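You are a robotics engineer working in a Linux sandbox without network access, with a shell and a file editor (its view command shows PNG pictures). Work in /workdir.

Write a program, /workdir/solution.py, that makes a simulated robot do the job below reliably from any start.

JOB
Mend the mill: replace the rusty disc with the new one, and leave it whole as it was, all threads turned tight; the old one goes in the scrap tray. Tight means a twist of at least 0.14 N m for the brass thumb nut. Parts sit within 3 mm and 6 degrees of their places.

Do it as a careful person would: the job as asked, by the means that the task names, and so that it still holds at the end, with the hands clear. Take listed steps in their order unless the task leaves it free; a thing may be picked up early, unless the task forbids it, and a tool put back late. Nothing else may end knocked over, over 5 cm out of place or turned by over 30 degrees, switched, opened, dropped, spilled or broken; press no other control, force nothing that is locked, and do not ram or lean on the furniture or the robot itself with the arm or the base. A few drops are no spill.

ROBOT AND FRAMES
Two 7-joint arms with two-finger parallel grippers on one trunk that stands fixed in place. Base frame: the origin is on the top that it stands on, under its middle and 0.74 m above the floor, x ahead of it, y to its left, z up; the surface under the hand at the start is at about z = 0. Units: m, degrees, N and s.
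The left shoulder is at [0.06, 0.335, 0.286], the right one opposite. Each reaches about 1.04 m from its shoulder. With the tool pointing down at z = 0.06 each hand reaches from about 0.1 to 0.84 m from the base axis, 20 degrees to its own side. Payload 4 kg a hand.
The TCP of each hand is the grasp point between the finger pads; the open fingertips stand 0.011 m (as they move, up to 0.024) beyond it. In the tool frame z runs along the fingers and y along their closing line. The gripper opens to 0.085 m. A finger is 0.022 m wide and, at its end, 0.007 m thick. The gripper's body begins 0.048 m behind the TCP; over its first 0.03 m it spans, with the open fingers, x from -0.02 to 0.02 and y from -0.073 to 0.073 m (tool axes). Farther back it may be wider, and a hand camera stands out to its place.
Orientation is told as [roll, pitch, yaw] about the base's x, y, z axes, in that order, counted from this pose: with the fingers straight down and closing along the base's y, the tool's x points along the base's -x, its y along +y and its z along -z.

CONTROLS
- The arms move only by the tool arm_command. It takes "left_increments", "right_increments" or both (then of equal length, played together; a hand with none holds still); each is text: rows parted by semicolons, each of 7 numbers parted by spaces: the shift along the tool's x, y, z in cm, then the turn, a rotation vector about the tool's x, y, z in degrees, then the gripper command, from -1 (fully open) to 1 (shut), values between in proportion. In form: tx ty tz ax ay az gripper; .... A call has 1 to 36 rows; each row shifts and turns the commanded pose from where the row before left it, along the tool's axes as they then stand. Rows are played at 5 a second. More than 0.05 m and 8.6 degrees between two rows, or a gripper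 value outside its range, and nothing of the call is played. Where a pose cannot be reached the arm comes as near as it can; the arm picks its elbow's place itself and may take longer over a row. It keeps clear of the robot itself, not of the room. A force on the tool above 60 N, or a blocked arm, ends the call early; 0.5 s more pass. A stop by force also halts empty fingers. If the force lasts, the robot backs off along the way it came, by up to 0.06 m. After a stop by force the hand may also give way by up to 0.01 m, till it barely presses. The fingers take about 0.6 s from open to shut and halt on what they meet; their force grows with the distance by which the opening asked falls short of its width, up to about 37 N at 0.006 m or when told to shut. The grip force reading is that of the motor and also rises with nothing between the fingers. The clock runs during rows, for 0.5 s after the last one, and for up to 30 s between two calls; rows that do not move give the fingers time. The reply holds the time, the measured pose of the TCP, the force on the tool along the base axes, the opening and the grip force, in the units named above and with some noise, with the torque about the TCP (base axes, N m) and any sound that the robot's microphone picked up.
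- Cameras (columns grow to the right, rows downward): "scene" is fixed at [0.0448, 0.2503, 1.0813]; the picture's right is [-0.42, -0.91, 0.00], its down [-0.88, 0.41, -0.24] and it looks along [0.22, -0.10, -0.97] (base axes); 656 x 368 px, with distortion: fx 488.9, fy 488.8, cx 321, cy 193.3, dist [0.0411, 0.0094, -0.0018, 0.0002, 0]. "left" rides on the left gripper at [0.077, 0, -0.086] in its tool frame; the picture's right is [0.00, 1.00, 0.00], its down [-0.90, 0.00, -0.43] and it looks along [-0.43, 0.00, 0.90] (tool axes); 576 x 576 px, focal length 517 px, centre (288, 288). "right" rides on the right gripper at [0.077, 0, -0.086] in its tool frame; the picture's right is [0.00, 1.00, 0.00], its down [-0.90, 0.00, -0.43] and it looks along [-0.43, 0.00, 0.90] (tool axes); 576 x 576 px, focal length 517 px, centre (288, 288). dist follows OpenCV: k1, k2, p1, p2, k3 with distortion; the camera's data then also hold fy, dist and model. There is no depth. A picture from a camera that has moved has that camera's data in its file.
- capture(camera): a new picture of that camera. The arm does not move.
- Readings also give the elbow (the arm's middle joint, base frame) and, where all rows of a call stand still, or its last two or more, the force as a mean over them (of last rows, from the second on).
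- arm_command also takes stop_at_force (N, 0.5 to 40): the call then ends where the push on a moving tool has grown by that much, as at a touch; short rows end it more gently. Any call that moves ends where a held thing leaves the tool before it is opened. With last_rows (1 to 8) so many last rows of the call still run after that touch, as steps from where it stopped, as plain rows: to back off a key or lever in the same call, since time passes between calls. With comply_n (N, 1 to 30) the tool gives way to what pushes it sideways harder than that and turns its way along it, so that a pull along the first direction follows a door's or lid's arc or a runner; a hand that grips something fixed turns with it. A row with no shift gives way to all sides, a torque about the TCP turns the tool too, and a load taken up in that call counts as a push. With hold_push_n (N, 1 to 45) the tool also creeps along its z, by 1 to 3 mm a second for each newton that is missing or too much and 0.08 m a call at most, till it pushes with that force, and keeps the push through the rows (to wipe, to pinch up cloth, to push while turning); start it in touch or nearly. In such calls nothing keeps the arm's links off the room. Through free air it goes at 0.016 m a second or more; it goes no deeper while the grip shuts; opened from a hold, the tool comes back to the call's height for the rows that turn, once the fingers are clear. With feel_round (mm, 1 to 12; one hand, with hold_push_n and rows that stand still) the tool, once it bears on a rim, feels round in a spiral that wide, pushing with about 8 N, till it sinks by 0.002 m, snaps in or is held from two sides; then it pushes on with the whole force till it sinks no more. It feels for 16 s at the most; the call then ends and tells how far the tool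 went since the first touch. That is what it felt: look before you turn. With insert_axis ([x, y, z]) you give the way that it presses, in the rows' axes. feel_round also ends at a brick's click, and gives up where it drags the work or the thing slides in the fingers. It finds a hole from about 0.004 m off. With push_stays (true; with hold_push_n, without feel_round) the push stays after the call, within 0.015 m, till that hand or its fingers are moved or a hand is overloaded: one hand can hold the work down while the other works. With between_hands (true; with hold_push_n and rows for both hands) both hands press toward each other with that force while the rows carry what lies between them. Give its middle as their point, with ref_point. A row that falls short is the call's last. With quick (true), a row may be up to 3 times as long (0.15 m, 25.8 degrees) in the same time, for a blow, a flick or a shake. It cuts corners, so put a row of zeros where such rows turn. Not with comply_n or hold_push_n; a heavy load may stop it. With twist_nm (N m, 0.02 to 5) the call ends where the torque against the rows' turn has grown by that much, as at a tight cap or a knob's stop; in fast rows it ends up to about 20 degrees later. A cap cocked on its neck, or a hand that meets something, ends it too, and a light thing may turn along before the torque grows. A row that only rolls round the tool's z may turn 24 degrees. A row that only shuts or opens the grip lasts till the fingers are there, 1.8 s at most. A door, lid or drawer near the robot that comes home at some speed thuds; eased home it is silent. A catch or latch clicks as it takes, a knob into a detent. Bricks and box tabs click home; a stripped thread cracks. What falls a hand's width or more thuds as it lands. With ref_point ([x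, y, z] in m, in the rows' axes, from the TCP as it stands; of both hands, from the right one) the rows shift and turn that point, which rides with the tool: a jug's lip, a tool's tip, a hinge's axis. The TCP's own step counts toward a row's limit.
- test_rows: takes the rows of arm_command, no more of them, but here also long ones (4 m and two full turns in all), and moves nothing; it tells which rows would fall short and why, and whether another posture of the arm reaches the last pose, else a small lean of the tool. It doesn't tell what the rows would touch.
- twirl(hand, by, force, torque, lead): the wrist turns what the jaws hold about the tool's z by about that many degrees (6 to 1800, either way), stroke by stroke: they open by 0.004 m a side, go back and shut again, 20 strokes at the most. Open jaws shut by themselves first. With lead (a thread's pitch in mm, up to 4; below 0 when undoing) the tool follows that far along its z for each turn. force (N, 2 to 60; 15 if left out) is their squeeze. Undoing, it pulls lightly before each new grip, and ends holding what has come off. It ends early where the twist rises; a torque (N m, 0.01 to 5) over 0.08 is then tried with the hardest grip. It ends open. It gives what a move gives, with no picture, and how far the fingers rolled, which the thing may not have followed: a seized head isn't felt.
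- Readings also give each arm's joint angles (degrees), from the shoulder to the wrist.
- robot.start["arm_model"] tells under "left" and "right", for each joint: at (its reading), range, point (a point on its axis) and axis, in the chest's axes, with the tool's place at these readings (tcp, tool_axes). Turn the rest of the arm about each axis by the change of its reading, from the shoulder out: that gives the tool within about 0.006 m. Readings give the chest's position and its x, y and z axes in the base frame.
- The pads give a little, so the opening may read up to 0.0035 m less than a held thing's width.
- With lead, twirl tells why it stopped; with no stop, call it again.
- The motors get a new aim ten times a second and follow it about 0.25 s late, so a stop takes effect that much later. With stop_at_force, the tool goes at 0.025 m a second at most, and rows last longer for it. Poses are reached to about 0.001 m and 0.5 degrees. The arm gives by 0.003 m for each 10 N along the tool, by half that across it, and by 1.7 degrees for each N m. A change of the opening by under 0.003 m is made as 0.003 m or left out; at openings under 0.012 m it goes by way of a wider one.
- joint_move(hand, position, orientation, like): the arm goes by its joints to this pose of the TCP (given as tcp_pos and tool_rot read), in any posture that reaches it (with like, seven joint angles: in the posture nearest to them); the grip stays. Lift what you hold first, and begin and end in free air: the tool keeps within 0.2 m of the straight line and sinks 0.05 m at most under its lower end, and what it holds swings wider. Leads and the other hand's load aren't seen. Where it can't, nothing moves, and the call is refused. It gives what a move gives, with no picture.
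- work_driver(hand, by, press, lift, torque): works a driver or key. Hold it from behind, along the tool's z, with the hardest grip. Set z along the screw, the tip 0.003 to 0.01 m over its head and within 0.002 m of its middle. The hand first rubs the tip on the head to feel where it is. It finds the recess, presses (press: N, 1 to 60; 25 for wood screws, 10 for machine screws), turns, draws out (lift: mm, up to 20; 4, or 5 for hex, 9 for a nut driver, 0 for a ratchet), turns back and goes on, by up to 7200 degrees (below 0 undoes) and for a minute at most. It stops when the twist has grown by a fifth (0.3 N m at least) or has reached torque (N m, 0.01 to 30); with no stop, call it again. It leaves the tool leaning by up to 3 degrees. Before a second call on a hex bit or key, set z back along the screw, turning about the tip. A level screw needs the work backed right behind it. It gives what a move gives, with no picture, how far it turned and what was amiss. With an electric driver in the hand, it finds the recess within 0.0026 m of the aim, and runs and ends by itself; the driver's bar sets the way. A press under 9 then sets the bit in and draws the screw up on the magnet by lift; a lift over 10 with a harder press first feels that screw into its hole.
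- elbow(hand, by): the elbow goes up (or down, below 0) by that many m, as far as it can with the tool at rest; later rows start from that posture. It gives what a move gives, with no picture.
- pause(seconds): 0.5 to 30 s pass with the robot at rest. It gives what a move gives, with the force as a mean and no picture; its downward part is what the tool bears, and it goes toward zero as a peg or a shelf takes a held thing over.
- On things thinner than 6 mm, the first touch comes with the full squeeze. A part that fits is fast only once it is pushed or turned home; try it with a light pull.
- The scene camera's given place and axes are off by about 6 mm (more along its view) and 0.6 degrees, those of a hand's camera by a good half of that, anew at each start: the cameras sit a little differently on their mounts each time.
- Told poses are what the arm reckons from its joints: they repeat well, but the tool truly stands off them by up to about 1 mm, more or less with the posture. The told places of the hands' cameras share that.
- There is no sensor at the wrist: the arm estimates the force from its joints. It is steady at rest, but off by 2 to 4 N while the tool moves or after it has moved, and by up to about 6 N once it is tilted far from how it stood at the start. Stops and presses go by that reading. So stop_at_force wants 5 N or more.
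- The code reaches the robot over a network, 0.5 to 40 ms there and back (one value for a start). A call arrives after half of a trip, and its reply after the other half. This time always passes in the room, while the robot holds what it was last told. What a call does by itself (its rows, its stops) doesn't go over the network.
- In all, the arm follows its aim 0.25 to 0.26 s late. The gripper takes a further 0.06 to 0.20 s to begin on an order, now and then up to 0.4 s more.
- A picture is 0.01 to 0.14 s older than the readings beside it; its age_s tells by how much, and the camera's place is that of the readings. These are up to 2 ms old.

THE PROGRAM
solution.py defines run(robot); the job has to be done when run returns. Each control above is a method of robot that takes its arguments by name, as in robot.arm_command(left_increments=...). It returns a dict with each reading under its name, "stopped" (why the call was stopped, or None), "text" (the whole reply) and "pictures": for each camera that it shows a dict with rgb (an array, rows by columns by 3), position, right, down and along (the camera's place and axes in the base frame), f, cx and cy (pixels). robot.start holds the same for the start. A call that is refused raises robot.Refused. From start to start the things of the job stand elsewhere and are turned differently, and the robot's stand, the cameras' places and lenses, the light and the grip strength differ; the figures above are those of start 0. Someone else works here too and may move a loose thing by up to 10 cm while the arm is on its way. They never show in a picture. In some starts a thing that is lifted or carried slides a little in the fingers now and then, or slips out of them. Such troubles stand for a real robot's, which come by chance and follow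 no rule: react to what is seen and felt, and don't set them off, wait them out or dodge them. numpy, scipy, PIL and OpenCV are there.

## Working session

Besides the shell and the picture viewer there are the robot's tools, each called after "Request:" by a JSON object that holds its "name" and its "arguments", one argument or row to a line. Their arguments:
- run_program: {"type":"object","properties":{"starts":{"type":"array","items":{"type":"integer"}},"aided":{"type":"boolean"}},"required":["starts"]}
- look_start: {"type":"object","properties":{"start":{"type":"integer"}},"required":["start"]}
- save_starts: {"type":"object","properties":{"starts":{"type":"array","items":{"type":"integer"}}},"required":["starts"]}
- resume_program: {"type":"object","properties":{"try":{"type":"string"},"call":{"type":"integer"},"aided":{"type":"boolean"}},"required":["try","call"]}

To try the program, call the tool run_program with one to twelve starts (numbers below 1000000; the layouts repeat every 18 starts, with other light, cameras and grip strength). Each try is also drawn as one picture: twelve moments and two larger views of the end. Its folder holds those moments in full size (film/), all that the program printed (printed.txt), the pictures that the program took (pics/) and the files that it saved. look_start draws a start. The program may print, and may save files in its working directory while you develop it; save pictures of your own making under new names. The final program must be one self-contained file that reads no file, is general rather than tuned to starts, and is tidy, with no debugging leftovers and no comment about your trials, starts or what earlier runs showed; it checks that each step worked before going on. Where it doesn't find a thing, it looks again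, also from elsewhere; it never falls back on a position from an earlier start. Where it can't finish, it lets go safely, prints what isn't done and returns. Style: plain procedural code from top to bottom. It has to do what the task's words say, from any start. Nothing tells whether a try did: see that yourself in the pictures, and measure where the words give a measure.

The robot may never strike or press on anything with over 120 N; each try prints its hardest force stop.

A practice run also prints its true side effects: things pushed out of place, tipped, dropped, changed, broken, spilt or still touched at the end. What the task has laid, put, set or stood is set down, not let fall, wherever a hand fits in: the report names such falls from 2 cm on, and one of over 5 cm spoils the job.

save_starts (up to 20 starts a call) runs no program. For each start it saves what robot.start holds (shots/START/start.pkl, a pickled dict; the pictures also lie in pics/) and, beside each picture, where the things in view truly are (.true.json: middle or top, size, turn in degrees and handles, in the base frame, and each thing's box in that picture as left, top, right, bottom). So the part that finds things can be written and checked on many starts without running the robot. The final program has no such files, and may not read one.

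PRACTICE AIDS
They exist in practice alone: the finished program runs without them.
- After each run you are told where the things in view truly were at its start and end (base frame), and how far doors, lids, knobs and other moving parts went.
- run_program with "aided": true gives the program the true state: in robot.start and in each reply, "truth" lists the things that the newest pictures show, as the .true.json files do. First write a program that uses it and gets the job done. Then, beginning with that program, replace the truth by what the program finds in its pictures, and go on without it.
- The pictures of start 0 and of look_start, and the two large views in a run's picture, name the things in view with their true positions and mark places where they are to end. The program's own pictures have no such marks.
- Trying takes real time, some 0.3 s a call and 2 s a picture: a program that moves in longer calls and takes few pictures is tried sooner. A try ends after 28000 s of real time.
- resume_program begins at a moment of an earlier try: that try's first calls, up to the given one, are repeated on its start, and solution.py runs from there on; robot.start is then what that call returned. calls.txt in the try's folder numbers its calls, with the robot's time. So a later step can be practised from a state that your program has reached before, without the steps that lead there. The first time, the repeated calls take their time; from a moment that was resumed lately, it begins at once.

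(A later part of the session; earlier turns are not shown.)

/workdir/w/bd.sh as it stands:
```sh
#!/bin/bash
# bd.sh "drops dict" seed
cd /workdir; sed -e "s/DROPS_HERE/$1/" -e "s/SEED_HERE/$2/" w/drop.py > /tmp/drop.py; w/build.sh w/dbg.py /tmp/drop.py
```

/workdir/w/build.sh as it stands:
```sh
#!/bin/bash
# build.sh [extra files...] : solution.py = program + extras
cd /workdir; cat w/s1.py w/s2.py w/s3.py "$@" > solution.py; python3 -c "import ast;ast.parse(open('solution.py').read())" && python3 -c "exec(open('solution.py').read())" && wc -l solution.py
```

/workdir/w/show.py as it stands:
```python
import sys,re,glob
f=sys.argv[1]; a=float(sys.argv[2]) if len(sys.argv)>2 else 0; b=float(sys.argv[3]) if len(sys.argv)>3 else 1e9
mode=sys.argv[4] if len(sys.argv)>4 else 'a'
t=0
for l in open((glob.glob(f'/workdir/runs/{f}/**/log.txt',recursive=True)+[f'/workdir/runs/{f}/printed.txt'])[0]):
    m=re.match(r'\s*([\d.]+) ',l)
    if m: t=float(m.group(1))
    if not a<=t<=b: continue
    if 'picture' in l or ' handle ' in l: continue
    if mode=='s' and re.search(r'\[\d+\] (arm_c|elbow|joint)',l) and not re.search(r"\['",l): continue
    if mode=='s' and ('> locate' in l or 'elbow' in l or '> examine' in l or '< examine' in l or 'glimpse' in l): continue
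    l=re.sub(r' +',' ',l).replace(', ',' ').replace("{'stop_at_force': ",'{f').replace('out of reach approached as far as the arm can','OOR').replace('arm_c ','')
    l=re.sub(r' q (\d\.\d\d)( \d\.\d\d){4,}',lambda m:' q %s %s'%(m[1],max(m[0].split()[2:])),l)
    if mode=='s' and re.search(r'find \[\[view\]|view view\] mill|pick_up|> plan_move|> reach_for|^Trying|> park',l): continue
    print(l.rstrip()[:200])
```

Request:
{"name": "run_program", "arguments": {
  "starts": [2004,2014,2015,2016,2017,2018,2019,2020,2021,2022,2023,2024],
  "aided": true
}}

```text
start 2004: the program ran to its end; ended at 896 s after 317 calls; force stops 0; side effects: none; picture: runs/048_start2004/film.png
truly, at the start (base frame, m): food mill bowl middle [0.238, 0.222, 0.059], turned -86.0 degrees; new disc middle [0.299, -0.001, 0.025], turned -80.0 degrees; mill crank middle [0.238, 0.164, 0.098], turned -86.0 degrees; brass thumb nut middle [0.237, 0.177, 0.116], turned -86.0 degrees; rusty disc middle [0.237, 0.177, 0.075], turned -86.0 degrees; scrap tray top [0.31, -0.18, 0.004], turned -90.0 degrees; leaflet middle [0.496, 0.151, 0.133], turned -84.0 degrees; crank rest middle [0.32, 0.495, 0.03], turned -90.0 degrees; scrap tray middle [0.31, -0.18, 0.011], turned -90.0 degrees
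truly, at the end (base frame, m): food mill bowl middle [0.239, 0.219, 0.059], turned -87.0 degrees; new disc middle [0.236, 0.174, 0.075], turned -63.0 degrees; mill crank middle [0.237, 0.16, 0.098], turned -89.0 degrees; brass thumb nut middle [0.237, 0.174, 0.116], turned 158.0 degrees; rusty disc middle [0.31, -0.181, 0.029], turned -16.0 degrees; scrap tray top [0.31, -0.18, 0.004], turned -90.0 degrees; leaflet middle [0.496, 0.151, 0.133], turned -84.0 degrees; crank rest middle [0.32, 0.495, 0.03], turned -90.0 degrees; scrap tray middle [0.31, -0.18, 0.011], turned -90.0 degrees
892 The mill is mended.

start 2014: the program ran to its end; ended at 851 s after 312 calls; force stops 0; side effects: none; picture: runs/048_start2014/film.png
truly, at the start (base frame, m): food mill bowl middle [0.348, 0.217, 0.059], turned -76.0 degrees; new disc middle [0.28, -0.048, 0.025], turned 71.0 degrees; mill crank middle [0.358, 0.16, 0.098], turned -76.0 degrees; brass thumb nut middle [0.355, 0.173, 0.116], turned -76.0 degrees; rusty disc middle [0.355, 0.173, 0.075], turned -76.0 degrees; scrap tray top [0.36, -0.23, 0.004], turned -90.0 degrees; scrap tray middle [0.36, -0.23, 0.011], turned -90.0 degrees; leaflet middle [0.623, 0.103, 0.133], turned -88.0 degrees; crank rest middle [0.37, 0.445, 0.03], turned -90.0 degrees
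truly, at the end (base frame, m): food mill bowl middle [0.349, 0.216, 0.059], turned -76.0 degrees; new disc middle [0.355, 0.172, 0.075], turned 71.0 degrees; mill crank middle [0.358, 0.159, 0.098], turned -77.0 degrees; brass thumb nut middle [0.355, 0.171, 0.116], turned 107.0 degrees; rusty disc middle [0.36, -0.23, 0.029], turned -109.0 degrees; scrap tray top [0.36, -0.23, 0.004], turned -90.0 degrees; crank rest middle [0.37, 0.446, 0.03], turned -90.0 degrees; scrap tray middle [0.36, -0.23, 0.011], turned -90.0 degrees
848 The mill is mended.

start 2015: the program ran to its end; ended at 921 s after 347 calls; force stops 0; side effects: none; picture: runs/048_start2015/film.png
truly, at the start (base frame, m): food mill bowl middle [0.32, 0.188, 0.059], turned -129.0 degrees; new disc middle [0.214, -0.067, 0.025], turned -13.0 degrees; mill crank middle [0.28, 0.146, 0.098], turned -129.0 degrees; brass thumb nut middle [0.288, 0.156, 0.116], turned -129.0 degrees; rusty disc middle [0.288, 0.156, 0.075], turned -129.0 degrees; scrap tray top [0.36, -0.23, 0.004], turned -90.0 degrees; scrap tray middle [0.36, -0.23, 0.011], turned -90.0 degrees; crank rest middle [0.37, 0.445, 0.03], turned -90.0 degrees; leaflet middle [0.635, 0.251, 0.133], turned -80.0 degrees
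truly, at the end (base frame, m): food mill bowl middle [0.314, 0.188, 0.059], turned -133.0 degrees; new disc middle [0.28, 0.158, 0.075], turned -96.0 degrees; mill crank middle [0.271, 0.148, 0.098], turned -135.0 degrees; brass thumb nut middle [0.28, 0.158, 0.116], turned 92.0 degrees; rusty disc middle [0.36, -0.231, 0.029], turned -98.0 degrees; scrap tray top [0.36, -0.23, 0.004], turned -90.0 degrees; scrap tray middle [0.36, -0.23, 0.011], turned -90.0 degrees; crank rest middle [0.37, 0.445, 0.03], turned -90.0 degrees; leaflet middle [0.635, 0.251, 0.133], turned -80.0 degrees
820 Trying again: the mill is not where it was.
917 The mill is mended.

start 2016: the program ran to its end; ended at 885 s after 324 calls; force stops 0; side effects: none; picture: runs/048_start2016/film.png
truly, at the start (base frame, m): food mill bowl middle [0.274, 0.275, 0.059], turned -95.0 degrees; new disc middle [0.348, 0.004, 0.025], turned 13.0 degrees; mill crank middle [0.264, 0.218, 0.098], turned -95.0 degrees; brass thumb nut middle [0.265, 0.231, 0.116], turned -95.0 degrees; rusty disc middle [0.265, 0.231, 0.075], turned -95.0 degrees; scrap tray top [0.31, -0.18, 0.004], turned -90.0 degrees; crank rest middle [0.32, 0.495, 0.03], turned -90.0 degrees; leaflet middle [0.596, 0.288, 0.133], turned -98.0 degrees; scrap tray middle [0.31, -0.18, 0.011], turned -90.0 degrees
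truly, at the end (base frame, m): food mill bowl middle [0.276, 0.278, 0.059], turned -92.0 degrees; new disc middle [0.27, 0.234, 0.075], turned 27.0 degrees; mill crank middle [0.269, 0.22, 0.098], turned -94.0 degrees; brass thumb nut middle [0.27, 0.234, 0.116], turned 119.0 degrees; rusty disc middle [0.311, -0.179, 0.029], turned -45.0 degrees; scrap tray top [0.31, -0.18, 0.004], turned -90.0 degrees; leaflet middle [0.596, 0.288, 0.133], turned -98.0 degrees; crank rest middle [0.32, 0.495, 0.03], turned -90.0 degrees; scrap tray middle [0.31, -0.18, 0.011], turned -90.0 degrees
883 The mill is mended.

start 2017: the program ran to its end; ended at 833 s after 306 calls; force stops 0; side effects: none; picture: runs/048_start2017/film.png
truly, at the start (base frame, m): food mill bowl middle [0.317, 0.185, 0.059], turned -71.0 degrees; new disc middle [0.4, -0.06, 0.025], turned 152.0 degrees; mill crank middle [0.332, 0.129, 0.098], turned -71.0 degrees; brass thumb nut middle [0.328, 0.141, 0.116], turned -71.0 degrees; rusty disc middle [0.328, 0.141, 0.075], turned -71.0 degrees; scrap tray top [0.36, -0.23, 0.004], turned -90.0 degrees; scrap tray middle [0.36, -0.23, 0.011], turned -90.0 degrees; leaflet middle [0.613, 0.285, 0.133], turned -81.0 degrees; crank rest middle [0.37, 0.445, 0.03], turned -90.0 degrees
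truly, at the end (base frame, m): food mill bowl middle [0.317, 0.18, 0.059], turned -74.0 degrees; new disc middle [0.325, 0.135, 0.075], turned 171.0 degrees; mill crank middle [0.329, 0.122, 0.098], turned -74.0 degrees; brass thumb nut middle [0.325, 0.135, 0.116], turned 134.0 degrees; rusty disc middle [0.36, -0.23, 0.029], turned -118.0 degrees; scrap tray top [0.36, -0.23, 0.004], turned -90.0 degrees; crank rest middle [0.37, 0.445, 0.03], turned -90.0 degrees; scrap tray middle [0.36, -0.23, 0.011], turned -90.0 degrees; leaflet middle [0.613, 0.285, 0.133], turned -81.0 degrees
829 The mill is mended.

start 2018: the program ran to its end; ended at 906 s after 336 calls; force stops 0; side effects: none; picture: runs/048_start2018/film.png
truly, at the start (base frame, m): food mill bowl middle [0.328, 0.206, 0.059], turned -112.0 degrees; new disc middle [0.401, -0.061, 0.025], turned -90.0 degrees; mill crank middle [0.303, 0.154, 0.098], turned -112.0 degrees; brass thumb nut middle [0.307, 0.166, 0.116], turned -112.0 degrees; rusty disc middle [0.307, 0.166, 0.075], turned -112.0 degrees; scrap tray top [0.36, -0.23, 0.004], turned -90.0 degrees; crank rest middle [0.37, 0.445, 0.03], turned -90.0 degrees; scrap tray middle [0.36, -0.23, 0.011], turned -90.0 degrees; leaflet middle [0.654, 0.079, 0.133], turned -86.0 degrees
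truly, at the end (base frame, m): food mill bowl middle [0.329, 0.206, 0.059], turned -111.0 degrees; new disc middle [0.309, 0.166, 0.075], turned -82.0 degrees; mill crank middle [0.304, 0.153, 0.098], turned -112.0 degrees; brass thumb nut middle [0.309, 0.166, 0.116], turned 156.0 degrees; rusty disc middle [0.362, -0.23, 0.029], turned -90.0 degrees; scrap tray top [0.36, -0.23, 0.004], turned -90.0 degrees; crank rest middle [0.37, 0.445, 0.03], turned -90.0 degrees; scrap tray middle [0.36, -0.23, 0.011], turned -90.0 degrees
593 Trying again: the nut slipped out of the fingers.
903 The mill is mended.

start 2019: the program ran to its end; ended at 836 s after 310 calls; force stops 0; side effects: none; picture: runs/048_start2019/film.png
truly, at the start (base frame, m): food mill bowl middle [0.357, 0.227, 0.059], turned -82.0 degrees; new disc middle [0.152, 0.019, 0.025], turned -60.0 degrees; mill crank middle [0.361, 0.169, 0.098], turned -82.0 degrees; brass thumb nut middle [0.359, 0.181, 0.116], turned -82.0 degrees; rusty disc middle [0.359, 0.181, 0.075], turned -82.0 degrees; scrap tray top [0.31, -0.18, 0.004], turned -90.0 degrees; leaflet middle [0.603, 0.297, 0.133], turned -93.0 degrees; crank rest middle [0.32, 0.495, 0.03], turned -90.0 degrees; scrap tray middle [0.31, -0.18, 0.011], turned -90.0 degrees
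truly, at the end (base frame, m): food mill bowl middle [0.357, 0.226, 0.059], turned -83.0 degrees; new disc middle [0.359, 0.181, 0.075], turned -1.0 degrees; mill crank middle [0.36, 0.167, 0.098], turned -84.0 degrees; brass thumb nut middle [0.358, 0.181, 0.116], turned 141.0 degrees; rusty disc middle [0.311, -0.179, 0.029], turned -127.0 degrees; scrap tray top [0.31, -0.18, 0.004], turned -90.0 degrees; leaflet middle [0.603, 0.297, 0.133], turned -93.0 degrees; scrap tray middle [0.31, -0.18, 0.011], turned -90.0 degrees; crank rest middle [0.321, 0.496, 0.03], turned -90.0 degrees
834 The mill is mended.

start 2020: the program ran to its end; ended at 800 s after 297 calls; force stops 0; side effects: none; picture: runs/048_start2020/film.png
truly, at the start (base frame, m): food mill bowl middle [0.451, 0.015, 0.059], turned -8.0 degrees; new disc middle [0.703, -0.008, 0.025], turned 106.0 degrees; mill crank middle [0.508, 0.003, 0.098], turned -8.0 degrees; brass thumb nut middle [0.495, 0.005, 0.116], turned -8.0 degrees; rusty disc middle [0.495, 0.005, 0.075], turned -8.0 degrees; scrap tray top [0.88, 0.01, 0.004], turned 0.0 degrees; leaflet middle [0.597, 0.307, 0.133], turned 5.0 degrees
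truly, at the end (base frame, m): food mill bowl middle [0.453, 0.015, 0.059], turned -4.0 degrees; new disc middle [0.497, 0.007, 0.075], turned 105.0 degrees; mill crank middle [0.51, 0.006, 0.098], turned -4.0 degrees; brass thumb nut middle [0.497, 0.007, 0.116], turned -112.0 degrees; rusty disc middle [0.881, 0.01, 0.029], turned -99.0 degrees; scrap tray top [0.88, 0.01, 0.004], turned 0.0 degrees; leaflet middle [0.597, 0.307, 0.133], turned 5.0 degrees
796 The mill is mended.

start 2021: the program ran to its end; ended at 860 s after 311 calls; force stops 0; side effects: none; picture: runs/048_start2021/film.png
truly, at the start (base frame, m): food mill bowl middle [0.247, 0.201, 0.059], turned -100.0 degrees; new disc middle [0.34, -0.06, 0.025], turned -1.0 degrees; mill crank middle [0.233, 0.144, 0.098], turned -100.0 degrees; brass thumb nut middle [0.235, 0.157, 0.116], turned -100.0 degrees; rusty disc middle [0.235, 0.157, 0.075], turned -100.0 degrees; scrap tray top [0.26, -0.23, 0.004], turned -90.0 degrees; leaflet middle [0.531, 0.22, 0.133], turned -84.0 degrees; crank rest middle [0.27, 0.445, 0.03], turned -90.0 degrees; scrap tray middle [0.26, -0.23, 0.011], turned -90.0 degrees
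truly, at the end (base frame, m): food mill bowl middle [0.246, 0.199, 0.059], turned -101.0 degrees; new disc middle [0.233, 0.155, 0.075], turned 28.0 degrees; mill crank middle [0.23, 0.142, 0.098], turned -101.0 degrees; brass thumb nut middle [0.233, 0.155, 0.116], turned -108.0 degrees; rusty disc middle [0.26, -0.23, 0.029], turned -32.0 degrees; scrap tray top [0.26, -0.23, 0.004], turned -90.0 degrees; leaflet middle [0.531, 0.22, 0.133], turned -84.0 degrees; crank rest middle [0.271, 0.446, 0.03], turned -90.0 degrees; scrap tray middle [0.26, -0.23, 0.011], turned -90.0 degrees
856 The mill is mended.

start 2022: the program ran to its end; ended at 890 s after 326 calls; force stops 0; side effects: none; picture: runs/048_start2022/film.png
truly, at the start (base frame, m): food mill bowl middle [0.238, 0.222, 0.059], turned -86.0 degrees; new disc middle [0.299, -0.001, 0.025], turned -80.0 degrees; mill crank middle [0.238, 0.164, 0.098], turned -86.0 degrees; brass thumb nut middle [0.237, 0.177, 0.116], turned -86.0 degrees; rusty disc middle [0.237, 0.177, 0.075], turned -86.0 degrees; scrap tray top [0.31, -0.18, 0.004], turned -90.0 degrees; leaflet middle [0.496, 0.151, 0.133], turned -84.0 degrees; scrap tray middle [0.31, -0.18, 0.011], turned -90.0 degrees; crank rest middle [0.32, 0.495, 0.03], turned -90.0 degrees
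truly, at the end (base frame, m): food mill bowl middle [0.238, 0.219, 0.059], turned -87.0 degrees; new disc middle [0.237, 0.174, 0.075], turned -62.0 degrees; mill crank middle [0.237, 0.161, 0.098], turned -88.0 degrees; brass thumb nut middle [0.237, 0.174, 0.116], turned 148.0 degrees; rusty disc middle [0.311, -0.18, 0.029], turned -14.0 degrees; scrap tray top [0.31, -0.18, 0.004], turned -90.0 degrees; leaflet middle [0.496, 0.151, 0.133], turned -84.0 degrees; crank rest middle [0.32, 0.496, 0.03], turned -90.0 degrees; scrap tray middle [0.31, -0.18, 0.011], turned -90.0 degrees
886 The mill is mended.

start 2023: the program ran to its end; ended at 889 s after 332 calls; force stops 0; side effects: none; picture: runs/048_start2023/film.png
truly, at the start (base frame, m): food mill bowl middle [0.336, 0.319, 0.059], turned -96.0 degrees; new disc middle [0.356, 0.058, 0.025], turned 34.0 degrees; mill crank middle [0.326, 0.262, 0.098], turned -96.0 degrees; brass thumb nut middle [0.327, 0.275, 0.116], turned -96.0 degrees; rusty disc middle [0.327, 0.275, 0.075], turned -96.0 degrees; scrap tray top [0.31, -0.13, 0.004], turned -90.0 degrees; crank rest middle [0.32, 0.545, 0.03], turned -90.0 degrees; leaflet middle [0.606, 0.294, 0.133], turned -92.0 degrees; scrap tray middle [0.31, -0.13, 0.011], turned -90.0 degrees
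truly, at the end (base frame, m): food mill bowl middle [0.335, 0.317, 0.059], turned -96.0 degrees; new disc middle [0.326, 0.272, 0.075], turned 57.0 degrees; mill crank middle [0.325, 0.259, 0.098], turned -94.0 degrees; brass thumb nut middle [0.326, 0.272, 0.116], turned 131.0 degrees; rusty disc middle [0.311, -0.13, 0.029], turned -24.0 degrees; scrap tray top [0.31, -0.13, 0.004], turned -90.0 degrees; leaflet middle [0.606, 0.294, 0.133], turned -92.0 degrees; crank rest middle [0.321, 0.545, 0.03], turned -90.0 degrees; scrap tray middle [0.31, -0.13, 0.011], turned -90.0 degrees
886 The mill is mended.

start 2024: the program ran to its end; ended at 895 s after 323 calls; force stops 0; side effects: none; picture: runs/048_start2024/film.png
truly, at the start (base frame, m): food mill bowl middle [0.3, 0.219, 0.059], turned -98.0 degrees; new disc middle [0.374, -0.02, 0.025], turned -126.0 degrees; mill crank middle [0.287, 0.163, 0.098], turned -98.0 degrees; brass thumb nut middle [0.289, 0.175, 0.116], turned -98.0 degrees; rusty disc middle [0.289, 0.175, 0.075], turned -98.0 degrees; scrap tray top [0.36, -0.23, 0.004], turned -90.0 degrees; crank rest middle [0.37, 0.445, 0.03], turned -90.0 degrees; leaflet middle [0.586, 0.105, 0.133], turned -95.0 degrees; scrap tray middle [0.36, -0.23, 0.011], turned -90.0 degrees
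truly, at the end (base frame, m): food mill bowl middle [0.304, 0.215, 0.059], turned -106.0 degrees; new disc middle [0.288, 0.173, 0.075], turned -127.0 degrees; mill crank middle [0.284, 0.16, 0.098], turned -107.0 degrees; brass thumb nut middle [0.287, 0.173, 0.116], turned 91.0 degrees; rusty disc middle [0.36, -0.23, 0.029], turned -58.0 degrees; scrap tray top [0.36, -0.23, 0.004], turned -90.0 degrees; crank rest middle [0.37, 0.445, 0.03], turned -90.0 degrees; scrap tray middle [0.36, -0.23, 0.011], turned -90.0 degrees; leaflet middle [0.586, 0.105, 0.133], turned -95.0 degrees
892 The mill is mended.
```

```bash
cd /workdir && python3 w/show.py 048_start2015 740 900 a | grep -v "view nut\|locate\|find\|examine\|joint l" | sed 's/ q \[.*\] e \[[^]]*\]//' | cut -c1-250; echo; python3 w/show.py 048_start2024 780 900 a | grep -v "view nut" | sed 's/ q \[.*\] e \[[^]]*\]//' | cut -c1-250
```

```text
 751.4 [297] twirl l 1 {'by': 360 'lead': 1.25 'torque': 0.16} [282.4 157.7 139.2] [-0.2 -0.2 22.3] F [-0.9 0.4 -0.9] Tz 0.04 w 0.0444 ['fingers rolled: 360
 752.1 [298] l 1 [282.4 157.7 139.1] [-0.2 -0.2 22.3] F [-1.0 0.3 -0.9] Tz 0.06 w 0.0411
 752.1 - track [view mill 0.45] = True (282.3 157.8 0.0 y-128.2 t0.0) q 0.98 TRUE c(316 188 59) y-131.0 t0 z[0.0 0.118]
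 756.0 [300] l 15 [281.9 158.3 137.6] [0.1 -0.2 142.2] F [0.9 1.1 -0.4] Tz 0.06 w 0.0411
 758.3 [301] l 9 [282.3 157.8 137.6] [-0.1 -0.1 -157.9] F [0.5 1.1 -1.0] Tz 0.05 w 0.0411
 781.2 [302] twirl l 1 {'by': 360 'lead': 1.25 'torque': 0.16} [281.2 158.5 137.1] [0.6 0.2 22.1] F [1.6 0.6 0.1] Tz 0.13 w 0.0444 ['fingers rolled: 360.0' 
 782.4 [303] l 1 [281.2 158.5 137.1] [0.6 0.2 22.1] F [1.6 0.6 0.2] Tz 0.16 w 0.0411
 782.4 - track [view mill 0.45] = True (280.9 159.0 0.0 y-128.2 t0.0) q 0.50 s1.00 TRUE c(315 188 59) y-132.0 t0 z[0.0 0.118]
 786.5 [305] l 15 [280.9 159.6 137.4] [0.0 -0.1 142.0] F [1.6 -0.8 -1.2] Tz 0.15 w 0.0411
 788.8 [306] l 9 [280.4 158.8 136.7] [0.1 0.0 -158.1] F [0.7 -0.5 -0.8] Tz 0.21 w 0.0411
 818.5 [307] twirl l 1 {'by': 360 'lead': 1.25 'torque': 0.16} [280.4 159.7 135.9] [0.1 -0.2 27.5] F [1.2 0.8 0.0] Tz 0.2 w 0.0444 ['fingers rolled: 322.0' 
 819.6 [308] l 1 [280.4 159.7 135.9] [0.1 -0.2 27.5] F [1.2 0.8 -0.1] Tz 0.2 w 0.0411
 819.6 - track [view mill 0.45] = False (280.9 159.0 0.0 y-128.2 t0.0) q 0.42 s0.43 TRUE c(314 188 59) y-133.0 t0 z[0.0 0.118]
 819.6 > recover [nut the mill is not where it was]
Trying again: the mill is not where it was.
 823.3 [310] l 14 {f10} [280.0 159.4 196.3] [0.1 -0.2 27.5] F [0.8 -0.6 -0.6] Tz -0.1 w 0.0411
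 823.3 > tighten []
 823.3 > bring [nut mill]
 824.4 [311] l 1 [280.0 159.4 196.2] [0.1 -0.2 27.5] F [0.8 -0.7 -0.5] Tz -0.09 w 0.0852
 857.2 > reach_for [left nut (0.0 0.2 29.0 y154.6 t180.0)]
 867.8 [325] l 1 [279.0 159.9 215.5] [0.1 0.0 -158.3] F [1.5 -0.7 0.4] Tz 0.07 w 0.0417
 868.7 [326] l 2 {f10} [279.0 159.9 215.6] [0.1 0.0 -158.3] F [1.5 -0.6 0.5] Tz 0.07 w 0.0417
 868.7 - track [view mill 0.45] = True (279.3 159.6 0.0 y-132.7 t0.0) q 0.96 TRUE c(314 188 59) y-133.0 t0 z[0.0 0.118]
 872.9 [328] l 18 {f10} [278.9 159.9 135.2] [0.1 0.0 -158.3] F [1.5 0.4 1.4] Tz 0.38 w 0.0417
 874.2 [330] l 2 {f10} [278.2 158.5 134.1] [0.1 0.0 -158.3] F [1.5 1.0 0.4] Tz 0.17 w 0.0417
 885.5 [331] twirl l 1 {'by': 360 'lead': 1.25 'torque': 0.16} [277.9 158.9 135.4] [0.0 0.0 -159.0] F [1.5 0.9 -0.3] Tz 0.1 w 0.0444 ['fingers rolled: 0.0' 's
 886.7 [332] l 1 [277.8 158.9 135.3] [0.0 0.0 -159.0] F [1.4 0.9 -0.3] Tz 0.09 w 0.0411
 886.7 - track [view mill 0.45] = True (279.1 159.5 0.0 y-132.7 t0.0) q 0.87 TRUE c(314 188 59) y-133.0 t0 z[0.0 0.118]
 889.3 [334] l 8 [279.1 159.8 135.2] [-0.2 0.0 142.1] F [0.3 -0.5 0.2] Tz 0.04 w 0.0411
 891.6 [335] l 9 [279.2 159.8 134.6] [0.0 -0.1 -157.8] F [1.1 0.4 -1.4] Tz 0.09 w 0.0411

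 781.9 [296] l 15 [286.6 173.6 137.8] [0.1 0.0 144.9] F [0.3 1.1 1.6] Tz 0.14 w 0.0421
 784.3 [297] l 9 [286.6 173.4 138.1] [0.1 -0.2 -155.4] F [2.2 -1.1 1.6] Tz 0.11 w 0.0421
 807.6 [298] twirl l 1 {'by': 360 'lead': 1.25 'torque': 0.16} [286.9 174.1 136.5] [0.0 -0.1 24.7] F [0.2 -0.1 -0.2] Tz 0.05 w 0.0448 ['fingers rolled: 360.
 808.8 [299] l 1 [286.9 174.1 136.5] [0.0 -0.1 24.7] F [0.2 0.0 -0.3] Tz 0.05 w 0.0421
 808.8 - track [view mill 0.45] = True (286.4 174.0 0.0 y-99.7 t0.0) q 0.89 TRUE c(298 218 59) y-99.0 t0 z[0.0 0.118]
 812.8 [301] l 15 [286.6 173.7 138.2] [0.4 -0.1 144.6] F [1.8 -0.4 0.4] Tz 0.23 w 0.0421
 815.1 [302] l 9 [286.6 174.0 138.1] [0.2 -0.1 -155.5] F [1.4 -0.9 0.1] Tz 0.04 w 0.0421
 838.4 [303] twirl l 1 {'by': 360 'lead': 1.25 'torque': 0.16} [287.4 173.1 137.1] [0.2 0.1 24.7] F [0.6 -0.9 0.0] Tz -0.08 w 0.0448 ['fingers rolled: 360.0
 839.7 [304] l 1 [287.4 173.1 137.0] [0.2 0.1 24.7] F [0.5 -0.9 0.0] Tz -0.07 w 0.0421
 839.7 - track [view mill 0.45] = True (286.4 173.7 0.0 y-99.7 t0.0) q 0.93 TRUE c(298 218 59) y-99.0 t0 z[0.0 0.118]
 843.6 [306] l 15 [286.5 174.0 135.8] [0.1 0.0 144.7] F [1.0 0.2 0.5] Tz 0.0 w 0.0421
 846.0 [307] l 9 [286.2 174.4 135.9] [0.1 -0.1 -155.9] F [1.0 -0.1 0.7] Tz 0.17 w 0.0421
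 857.8 [308] twirl l 1 {'by': 360 'lead': 1.25 'torque': 0.16} [286.4 173.6 135.8] [0.2 -0.1 -161.5] F [1.6 0.9 -0.3] Tz 0.13 w 0.0448 ['fingers rolled: 2.0'
 859.0 [309] l 1 [286.4 173.6 135.8] [0.2 -0.1 -161.5] F [1.6 1.0 -0.2] Tz 0.13 w 0.0421
 859.0 - track [view mill 0.45] = True (286.8 173.2 0.0 y-99.7 t0.0) q 1.00 TRUE c(298 217 59) y-99.0 t0 z[0.0 0.118]
 861.0 [311] l 7 [286.4 173.1 136.1] [0.0 0.1 144.1] F [2.0 -0.5 0.1] Tz -0.03 w 0.0421
 863.3 [312] l 9 [286.7 173.2 135.2] [0.2 -0.2 -155.7] F [1.8 0.9 0.0] Tz 0.09 w 0.0421
 874.7 [313] twirl l 1 {'by': 30 'lead': 1.25 'torque': 0.16} [286.6 173.5 135.3] [0.2 -0.1 -157.9] F [2.4 -0.4 1.6] Tz 0.08 w 0.0443 ['fingers rolled: 1.0' 
 876.0 [314] l 1 [286.5 173.5 135.2] [0.1 -0.1 -157.9] F [2.3 -0.3 1.7] Tz 0.07 w 0.0416
 876.0 - track [view mill 0.45] = True (286.6 173.1 0.0 y-99.7 t0.0) q 1.00 TRUE c(298 217 59) y-99.0 t0 z[0.0 0.118]
 878.4 [316] l 7 [286.7 172.9 135.5] [0.0 0.0 144.5] F [0.1 -1.4 0.3] Tz -0.08 w 0.0416
 880.8 [317] l 9 [286.6 173.3 135.9] [0.2 -0.2 -155.3] F [1.8 -1.2 0.2] Tz 0.07 w 0.0416
 883.2 [318] l 1 [286.5 173.6 134.9] [0.1 -0.2 -155.3] F [0.9 -0.6 1.9] Tz 0.15 w 0.0292
 885.5 [319] l 9 [287.3 173.0 134.6] [-0.1 -0.3 -174.6] F [1.7 1.6 3.5] Tz 0.51 w 0.03
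 887.2 [320] l 1 [286.6 173.7 132.2] [-0.1 -0.2 -175.6] F [2.5 -1.1 0.6] Tz 0.02 w 0.0421
 887.2 - track [view mill 0.45] = True (287.2 172.6 0.0 y-99.7 t0.0) q 0.87 TRUE c(304 215 59) y-106.0 t0 z[0.0 0.118]
 891.8 [322] l 18 {f10} [287.0 173.6 212.8] [-0.1 -0.2 -175.6] F [0.8 -0.4 0.9] Tz -0.06 w 0.0421
 891.8 < tighten = True 4.3s
The mill is mended.
 891.8 > withdraw []
 891.8 > park [left (363.0 -334.6 380.0 y0.0 t180.0)]
 894.7 [323] joint l 1 [360.1 335.8 380.4] [0.1 0.3 180.0] F [1.8 -1.4 1.1] Tz -0.08 w 0.0421
```

```bash
cd /workdir && grep -il "crack" runs/04*/log.txt; w/bd.sh "{'nut>table': (0.6,'lift way'), 'nut>mill': (1,'lift way hover')}" 77
```

```text
1691 solution.py
```

Request:
{"name": "run_program", "arguments": {
  "starts": [5,13,7,1,10,16],
  "aided": true
}}

```text
start 5: the program ran to its end; ended at 1009 s after 378 calls; force stops 0; side effects: none; picture: runs/049_start5/film.png
truly, at the start (base frame, m): food mill bowl middle [0.247, 0.201, 0.059], turned -100.0 degrees; new disc middle [0.34, -0.06, 0.025], turned -1.0 degrees; mill crank middle [0.233, 0.144, 0.098], turned -100.0 degrees; brass thumb nut middle [0.235, 0.157, 0.116], turned -100.0 degrees; rusty disc middle [0.235, 0.157, 0.075], turned -100.0 degrees; scrap tray top [0.26, -0.23, 0.004], turned -90.0 degrees; leaflet middle [0.53, 0.22, 0.133], turned -84.0 degrees; crank rest middle [0.27, 0.445, 0.03], turned -90.0 degrees; scrap tray middle [0.26, -0.23, 0.011], turned -90.0 degrees
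truly, at the end (base frame, m): food mill bowl middle [0.247, 0.2, 0.059], turned -100.0 degrees; new disc middle [0.234, 0.157, 0.075], turned 3.0 degrees; mill crank middle [0.232, 0.143, 0.098], turned -100.0 degrees; brass thumb nut middle [0.234, 0.156, 0.116], turned -117.0 degrees; rusty disc middle [0.261, -0.23, 0.029], turned -30.0 degrees; scrap tray top [0.26, -0.23, 0.004], turned -90.0 degrees; leaflet middle [0.53, 0.22, 0.133], turned -84.0 degrees; crank rest middle [0.27, 0.446, 0.03], turned -90.0 degrees; scrap tray middle [0.26, -0.23, 0.011], turned -90.0 degrees
491 Trying again: the new disc is not where it was.
682 PROVOKED nut>mill way (202.6 17.9 168.7 y112.5 t1.2)
684 Trying again: the nut slipped out of the fingers.
685    now nut TRUE c(203 17 9) y-129.0 t0 z[0.0, 0.018] mill (235.8 156.9 0.0 y-99.7 t0.0)
1005 The mill is mended.

start 13: the program ran to its end; ended at 1088 s after 385 calls; force stops 0; side effects: none; picture: runs/049_start13/film.png
truly, at the start (base frame, m): food mill bowl middle [0.267, 0.222, 0.059], turned -81.0 degrees; new disc middle [0.313, -0.035, 0.025], turned -82.0 degrees; mill crank middle [0.272, 0.164, 0.098], turned -81.0 degrees; brass thumb nut middle [0.27, 0.177, 0.116], turned -81.0 degrees; rusty disc middle [0.27, 0.177, 0.075], turned -81.0 degrees; scrap tray top [0.26, -0.23, 0.004], turned -90.0 degrees; leaflet middle [0.53, 0.176, 0.133], turned -94.0 degrees; crank rest middle [0.27, 0.445, 0.03], turned -90.0 degrees; scrap tray middle [0.26, -0.23, 0.011], turned -90.0 degrees
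truly, at the end (base frame, m): food mill bowl middle [0.269, 0.219, 0.059], turned -80.0 degrees; new disc middle [0.271, 0.174, 0.075], turned -55.0 degrees; mill crank middle [0.273, 0.161, 0.098], turned -81.0 degrees; brass thumb nut middle [0.272, 0.174, 0.116], turned -125.0 degrees; rusty disc middle [0.262, -0.228, 0.029], turned -33.0 degrees; scrap tray top [0.26, -0.23, 0.004], turned -90.0 degrees; leaflet middle [0.53, 0.176, 0.133], turned -94.0 degrees; crank rest middle [0.271, 0.446, 0.03], turned -90.0 degrees; scrap tray middle [0.26, -0.23, 0.011], turned -90.0 degrees
252 PROVOKED nut>table way (203.9 43.0 166.4 y2.1 t0.8)
254 Trying again: the nut slipped out of the fingers.
255    now nut TRUE c(197 62 15) y-158.0 t90 z[-0.006, 0.036] mill (269.7 176.0 0.0 y-81.2 t0.0)
773 PROVOKED nut>mill lift (182.2 16.5 91.2 y105.0 t0.0)
776 Trying again: the nut slipped out of the fingers.
780    now nut TRUE c(182 19 9) y-161.0 t0 z[0.0, 0.018] mill (271.2 175.8 0.0 y-80.7 t0.0)
1085 The mill is mended.

start 7: the program ran to its end; ended at 986 s after 374 calls; force stops 0; side effects: none; picture: runs/049_start7/film.png
truly, at the start (base frame, m): food mill bowl middle [0.336, 0.319, 0.059], turned -96.0 degrees; new disc middle [0.356, 0.058, 0.025], turned 34.0 degrees; mill crank middle [0.326, 0.262, 0.098], turned -96.0 degrees; brass thumb nut middle [0.327, 0.275, 0.116], turned -96.0 degrees; rusty disc middle [0.327, 0.275, 0.075], turned -96.0 degrees; scrap tray top [0.31, -0.13, 0.004], turned -90.0 degrees; crank rest middle [0.32, 0.545, 0.03], turned -90.0 degrees; leaflet middle [0.606, 0.294, 0.133], turned -92.0 degrees; scrap tray middle [0.31, -0.13, 0.011], turned -90.0 degrees
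truly, at the end (base frame, m): food mill bowl middle [0.336, 0.317, 0.059], turned -96.0 degrees; new disc middle [0.327, 0.273, 0.075], turned 54.0 degrees; mill crank middle [0.325, 0.26, 0.098], turned -96.0 degrees; brass thumb nut middle [0.326, 0.273, 0.116], turned -142.0 degrees; rusty disc middle [0.31, -0.129, 0.029], turned -22.0 degrees; scrap tray top [0.31, -0.13, 0.004], turned -90.0 degrees; leaflet middle [0.606, 0.294, 0.133], turned -92.0 degrees; crank rest middle [0.32, 0.545, 0.03], turned -90.0 degrees; scrap tray middle [0.31, -0.13, 0.011], turned -90.0 degrees
243 PROVOKED nut>table way (299.7 191.4 164.6 y73.7 t1.0)
245 Trying again: the nut slipped out of the fingers.
246    now nut TRUE c(300 192 114) y-126.0 t0 z[0.105, 0.123] mill (328.1 274.0 0.0 y-95.5 t0.0)
675 PROVOKED nut>mill way (240.9 117.2 164.9 y127.4 t0.9)
676 Trying again: the nut slipped out of the fingers.
678    now nut TRUE c(241 117 9) y177.0 t0 z[0.0, 0.018] mill (328.4 274.1 0.0 y-94.8 t0.0)
984 The mill is mended.

start 1: the program ran to its end; ended at 995 s after 379 calls; force stops 0; side effects: none; picture: runs/049_start1/film.png
truly, at the start (base frame, m): food mill bowl middle [0.317, 0.185, 0.059], turned -71.0 degrees; new disc middle [0.4, -0.06, 0.025], turned 152.0 degrees; mill crank middle [0.332, 0.129, 0.098], turned -71.0 degrees; brass thumb nut middle [0.327, 0.141, 0.116], turned -71.0 degrees; rusty disc middle [0.327, 0.141, 0.075], turned -71.0 degrees; scrap tray top [0.36, -0.23, 0.004], turned -90.0 degrees; scrap tray middle [0.36, -0.23, 0.011], turned -90.0 degrees; leaflet middle [0.613, 0.285, 0.133], turned -81.0 degrees
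truly, at the end (base frame, m): food mill bowl middle [0.318, 0.184, 0.059], turned -72.0 degrees; new disc middle [0.328, 0.14, 0.075], turned 85.0 degrees; mill crank middle [0.332, 0.127, 0.098], turned -72.0 degrees; brass thumb nut middle [0.327, 0.14, 0.116], turned 119.0 degrees; rusty disc middle [0.36, -0.23, 0.029], turned -116.0 degrees; scrap tray top [0.36, -0.23, 0.004], turned -90.0 degrees; leaflet middle [0.613, 0.285, 0.133], turned -81.0 degrees; crank rest middle [0.37, 0.445, 0.03], turned -90.0 degrees; scrap tray middle [0.36, -0.23, 0.011], turned -90.0 degrees
540 Trying again: the right hand was held up on its way.
543 Trying again: the new disc cannot be set on the mill in this grip.
557 Trying again: the right hand was held up on its way.
721 PROVOKED nut>mill hover (325.9 141.1 164.8 y137.8 t0.1)
723 Trying again: the nut slipped out of the fingers.
724    now nut TRUE c(327 140 123) y119.0 t0 z[0.114, 0.132] mill (325.9 140.7 0.0 y-72.3 t0.0)
992 The mill is mended.

start 10: the program ran to its end; ended at 1448 s after 476 calls; force stops 0; side effects: none; picture: runs/049_start10/film.png
truly, at the start (base frame, m): food mill bowl middle [0.283, 0.188, 0.059], turned -112.0 degrees; new disc middle [0.412, -0.065, 0.025], turned 106.0 degrees; mill crank middle [0.257, 0.136, 0.098], turned -112.0 degrees; brass thumb nut middle [0.262, 0.148, 0.116], turned -112.0 degrees; rusty disc middle [0.262, 0.148, 0.075], turned -112.0 degrees; scrap tray top [0.36, -0.23, 0.004], turned -90.0 degrees; leaflet middle [0.615, 0.058, 0.133], turned -88.0 degrees; crank rest middle [0.37, 0.445, 0.03], turned -90.0 degrees; scrap tray middle [0.36, -0.23, 0.011], turned -90.0 degrees
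truly, at the end (base frame, m): food mill bowl middle [0.276, 0.181, 0.059], turned -120.0 degrees; new disc middle [0.25, 0.144, 0.075], turned 111.0 degrees; mill crank middle [0.243, 0.133, 0.098], turned -121.0 degrees; brass thumb nut middle [0.25, 0.144, 0.116], turned 25.0 degrees; rusty disc middle [0.36, -0.23, 0.029], turned -75.0 degrees; scrap tray top [0.36, -0.23, 0.004], turned -90.0 degrees; scrap tray middle [0.36, -0.23, 0.011], turned -90.0 degrees; crank rest middle [0.37, 0.445, 0.03], turned -90.0 degrees
258 PROVOKED nut>table way (330.7 177.7 166.0 y77.1 t0.9)
260 Trying again: the nut slipped out of the fingers.
261    now nut TRUE c(293 134 66) y-5.0 t164 z[0.052, 0.079] mill (260.6 148.1 0.0 y-112.0 t0.0)
340 Trying again: the fingers cannot get at the nut.
404 Trying again: the fingers cannot get at the nut.
1129 PROVOKED nut>mill lift (579.0 424.4 70.4 y-165.0 t0.1)
1131 Trying again: the nut slipped out of the fingers.
1135    now nut TRUE c(580 424 9) y85.0 t0 z[0.0, 0.018] mill (252.7 144.5 0.0 y-117.6 t0.0)
1445 The mill is mended.

start 16: the program ran to its end; ended at 1269 s after 427 calls; force stops 0; side effects: none; picture: runs/049_start16/film.png
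truly, at the start (base frame, m): food mill bowl middle [0.348, 0.217, 0.059], turned -76.0 degrees; new disc middle [0.28, -0.048, 0.025], turned 71.0 degrees; mill crank middle [0.358, 0.16, 0.098], turned -76.0 degrees; brass thumb nut middle [0.355, 0.172, 0.116], turned -76.0 degrees; rusty disc middle [0.355, 0.172, 0.075], turned -76.0 degrees; scrap tray top [0.36, -0.23, 0.004], turned -90.0 degrees; crank rest middle [0.37, 0.445, 0.03], turned -90.0 degrees; leaflet middle [0.623, 0.103, 0.133], turned -88.0 degrees
truly, at the end (base frame, m): food mill bowl middle [0.345, 0.212, 0.059], turned -77.0 degrees; new disc middle [0.351, 0.167, 0.075], turned 69.0 degrees; mill crank middle [0.353, 0.154, 0.098], turned -78.0 degrees; brass thumb nut middle [0.35, 0.167, 0.116], turned 129.0 degrees; rusty disc middle [0.36, -0.23, 0.029], turned -116.0 degrees; scrap tray top [0.36, -0.23, 0.004], turned -90.0 degrees; crank rest middle [0.37, 0.445, 0.03], turned -90.0 degrees; scrap tray middle [0.36, -0.23, 0.011], turned -90.0 degrees
256 PROVOKED nut>table way (336.1 149.4 164.0 y145.8 t1.6)
258 Trying again: the nut slipped out of the fingers.
259    now nut TRUE c(331 143 62) y-4.0 t180 z[0.053, 0.071] mill (354.1 171.6 0.0 y-76.2 t0.0)
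292 Trying again: the fingers cannot get at the nut.
354 Trying again: the fingers cannot get at the nut.
601 Trying again: the left hand was held up on its way.
996 PROVOKED nut>mill hover (348.4 166.9 209.2 y147.4 t0.1)
998 Trying again: the nut slipped out of the fingers.
999    now nut TRUE c(349 167 123) y129.0 t0 z[0.114, 0.132] mill (348.8 167.1 0.0 y-77.9 t0.0)
1266 The mill is mended.
```

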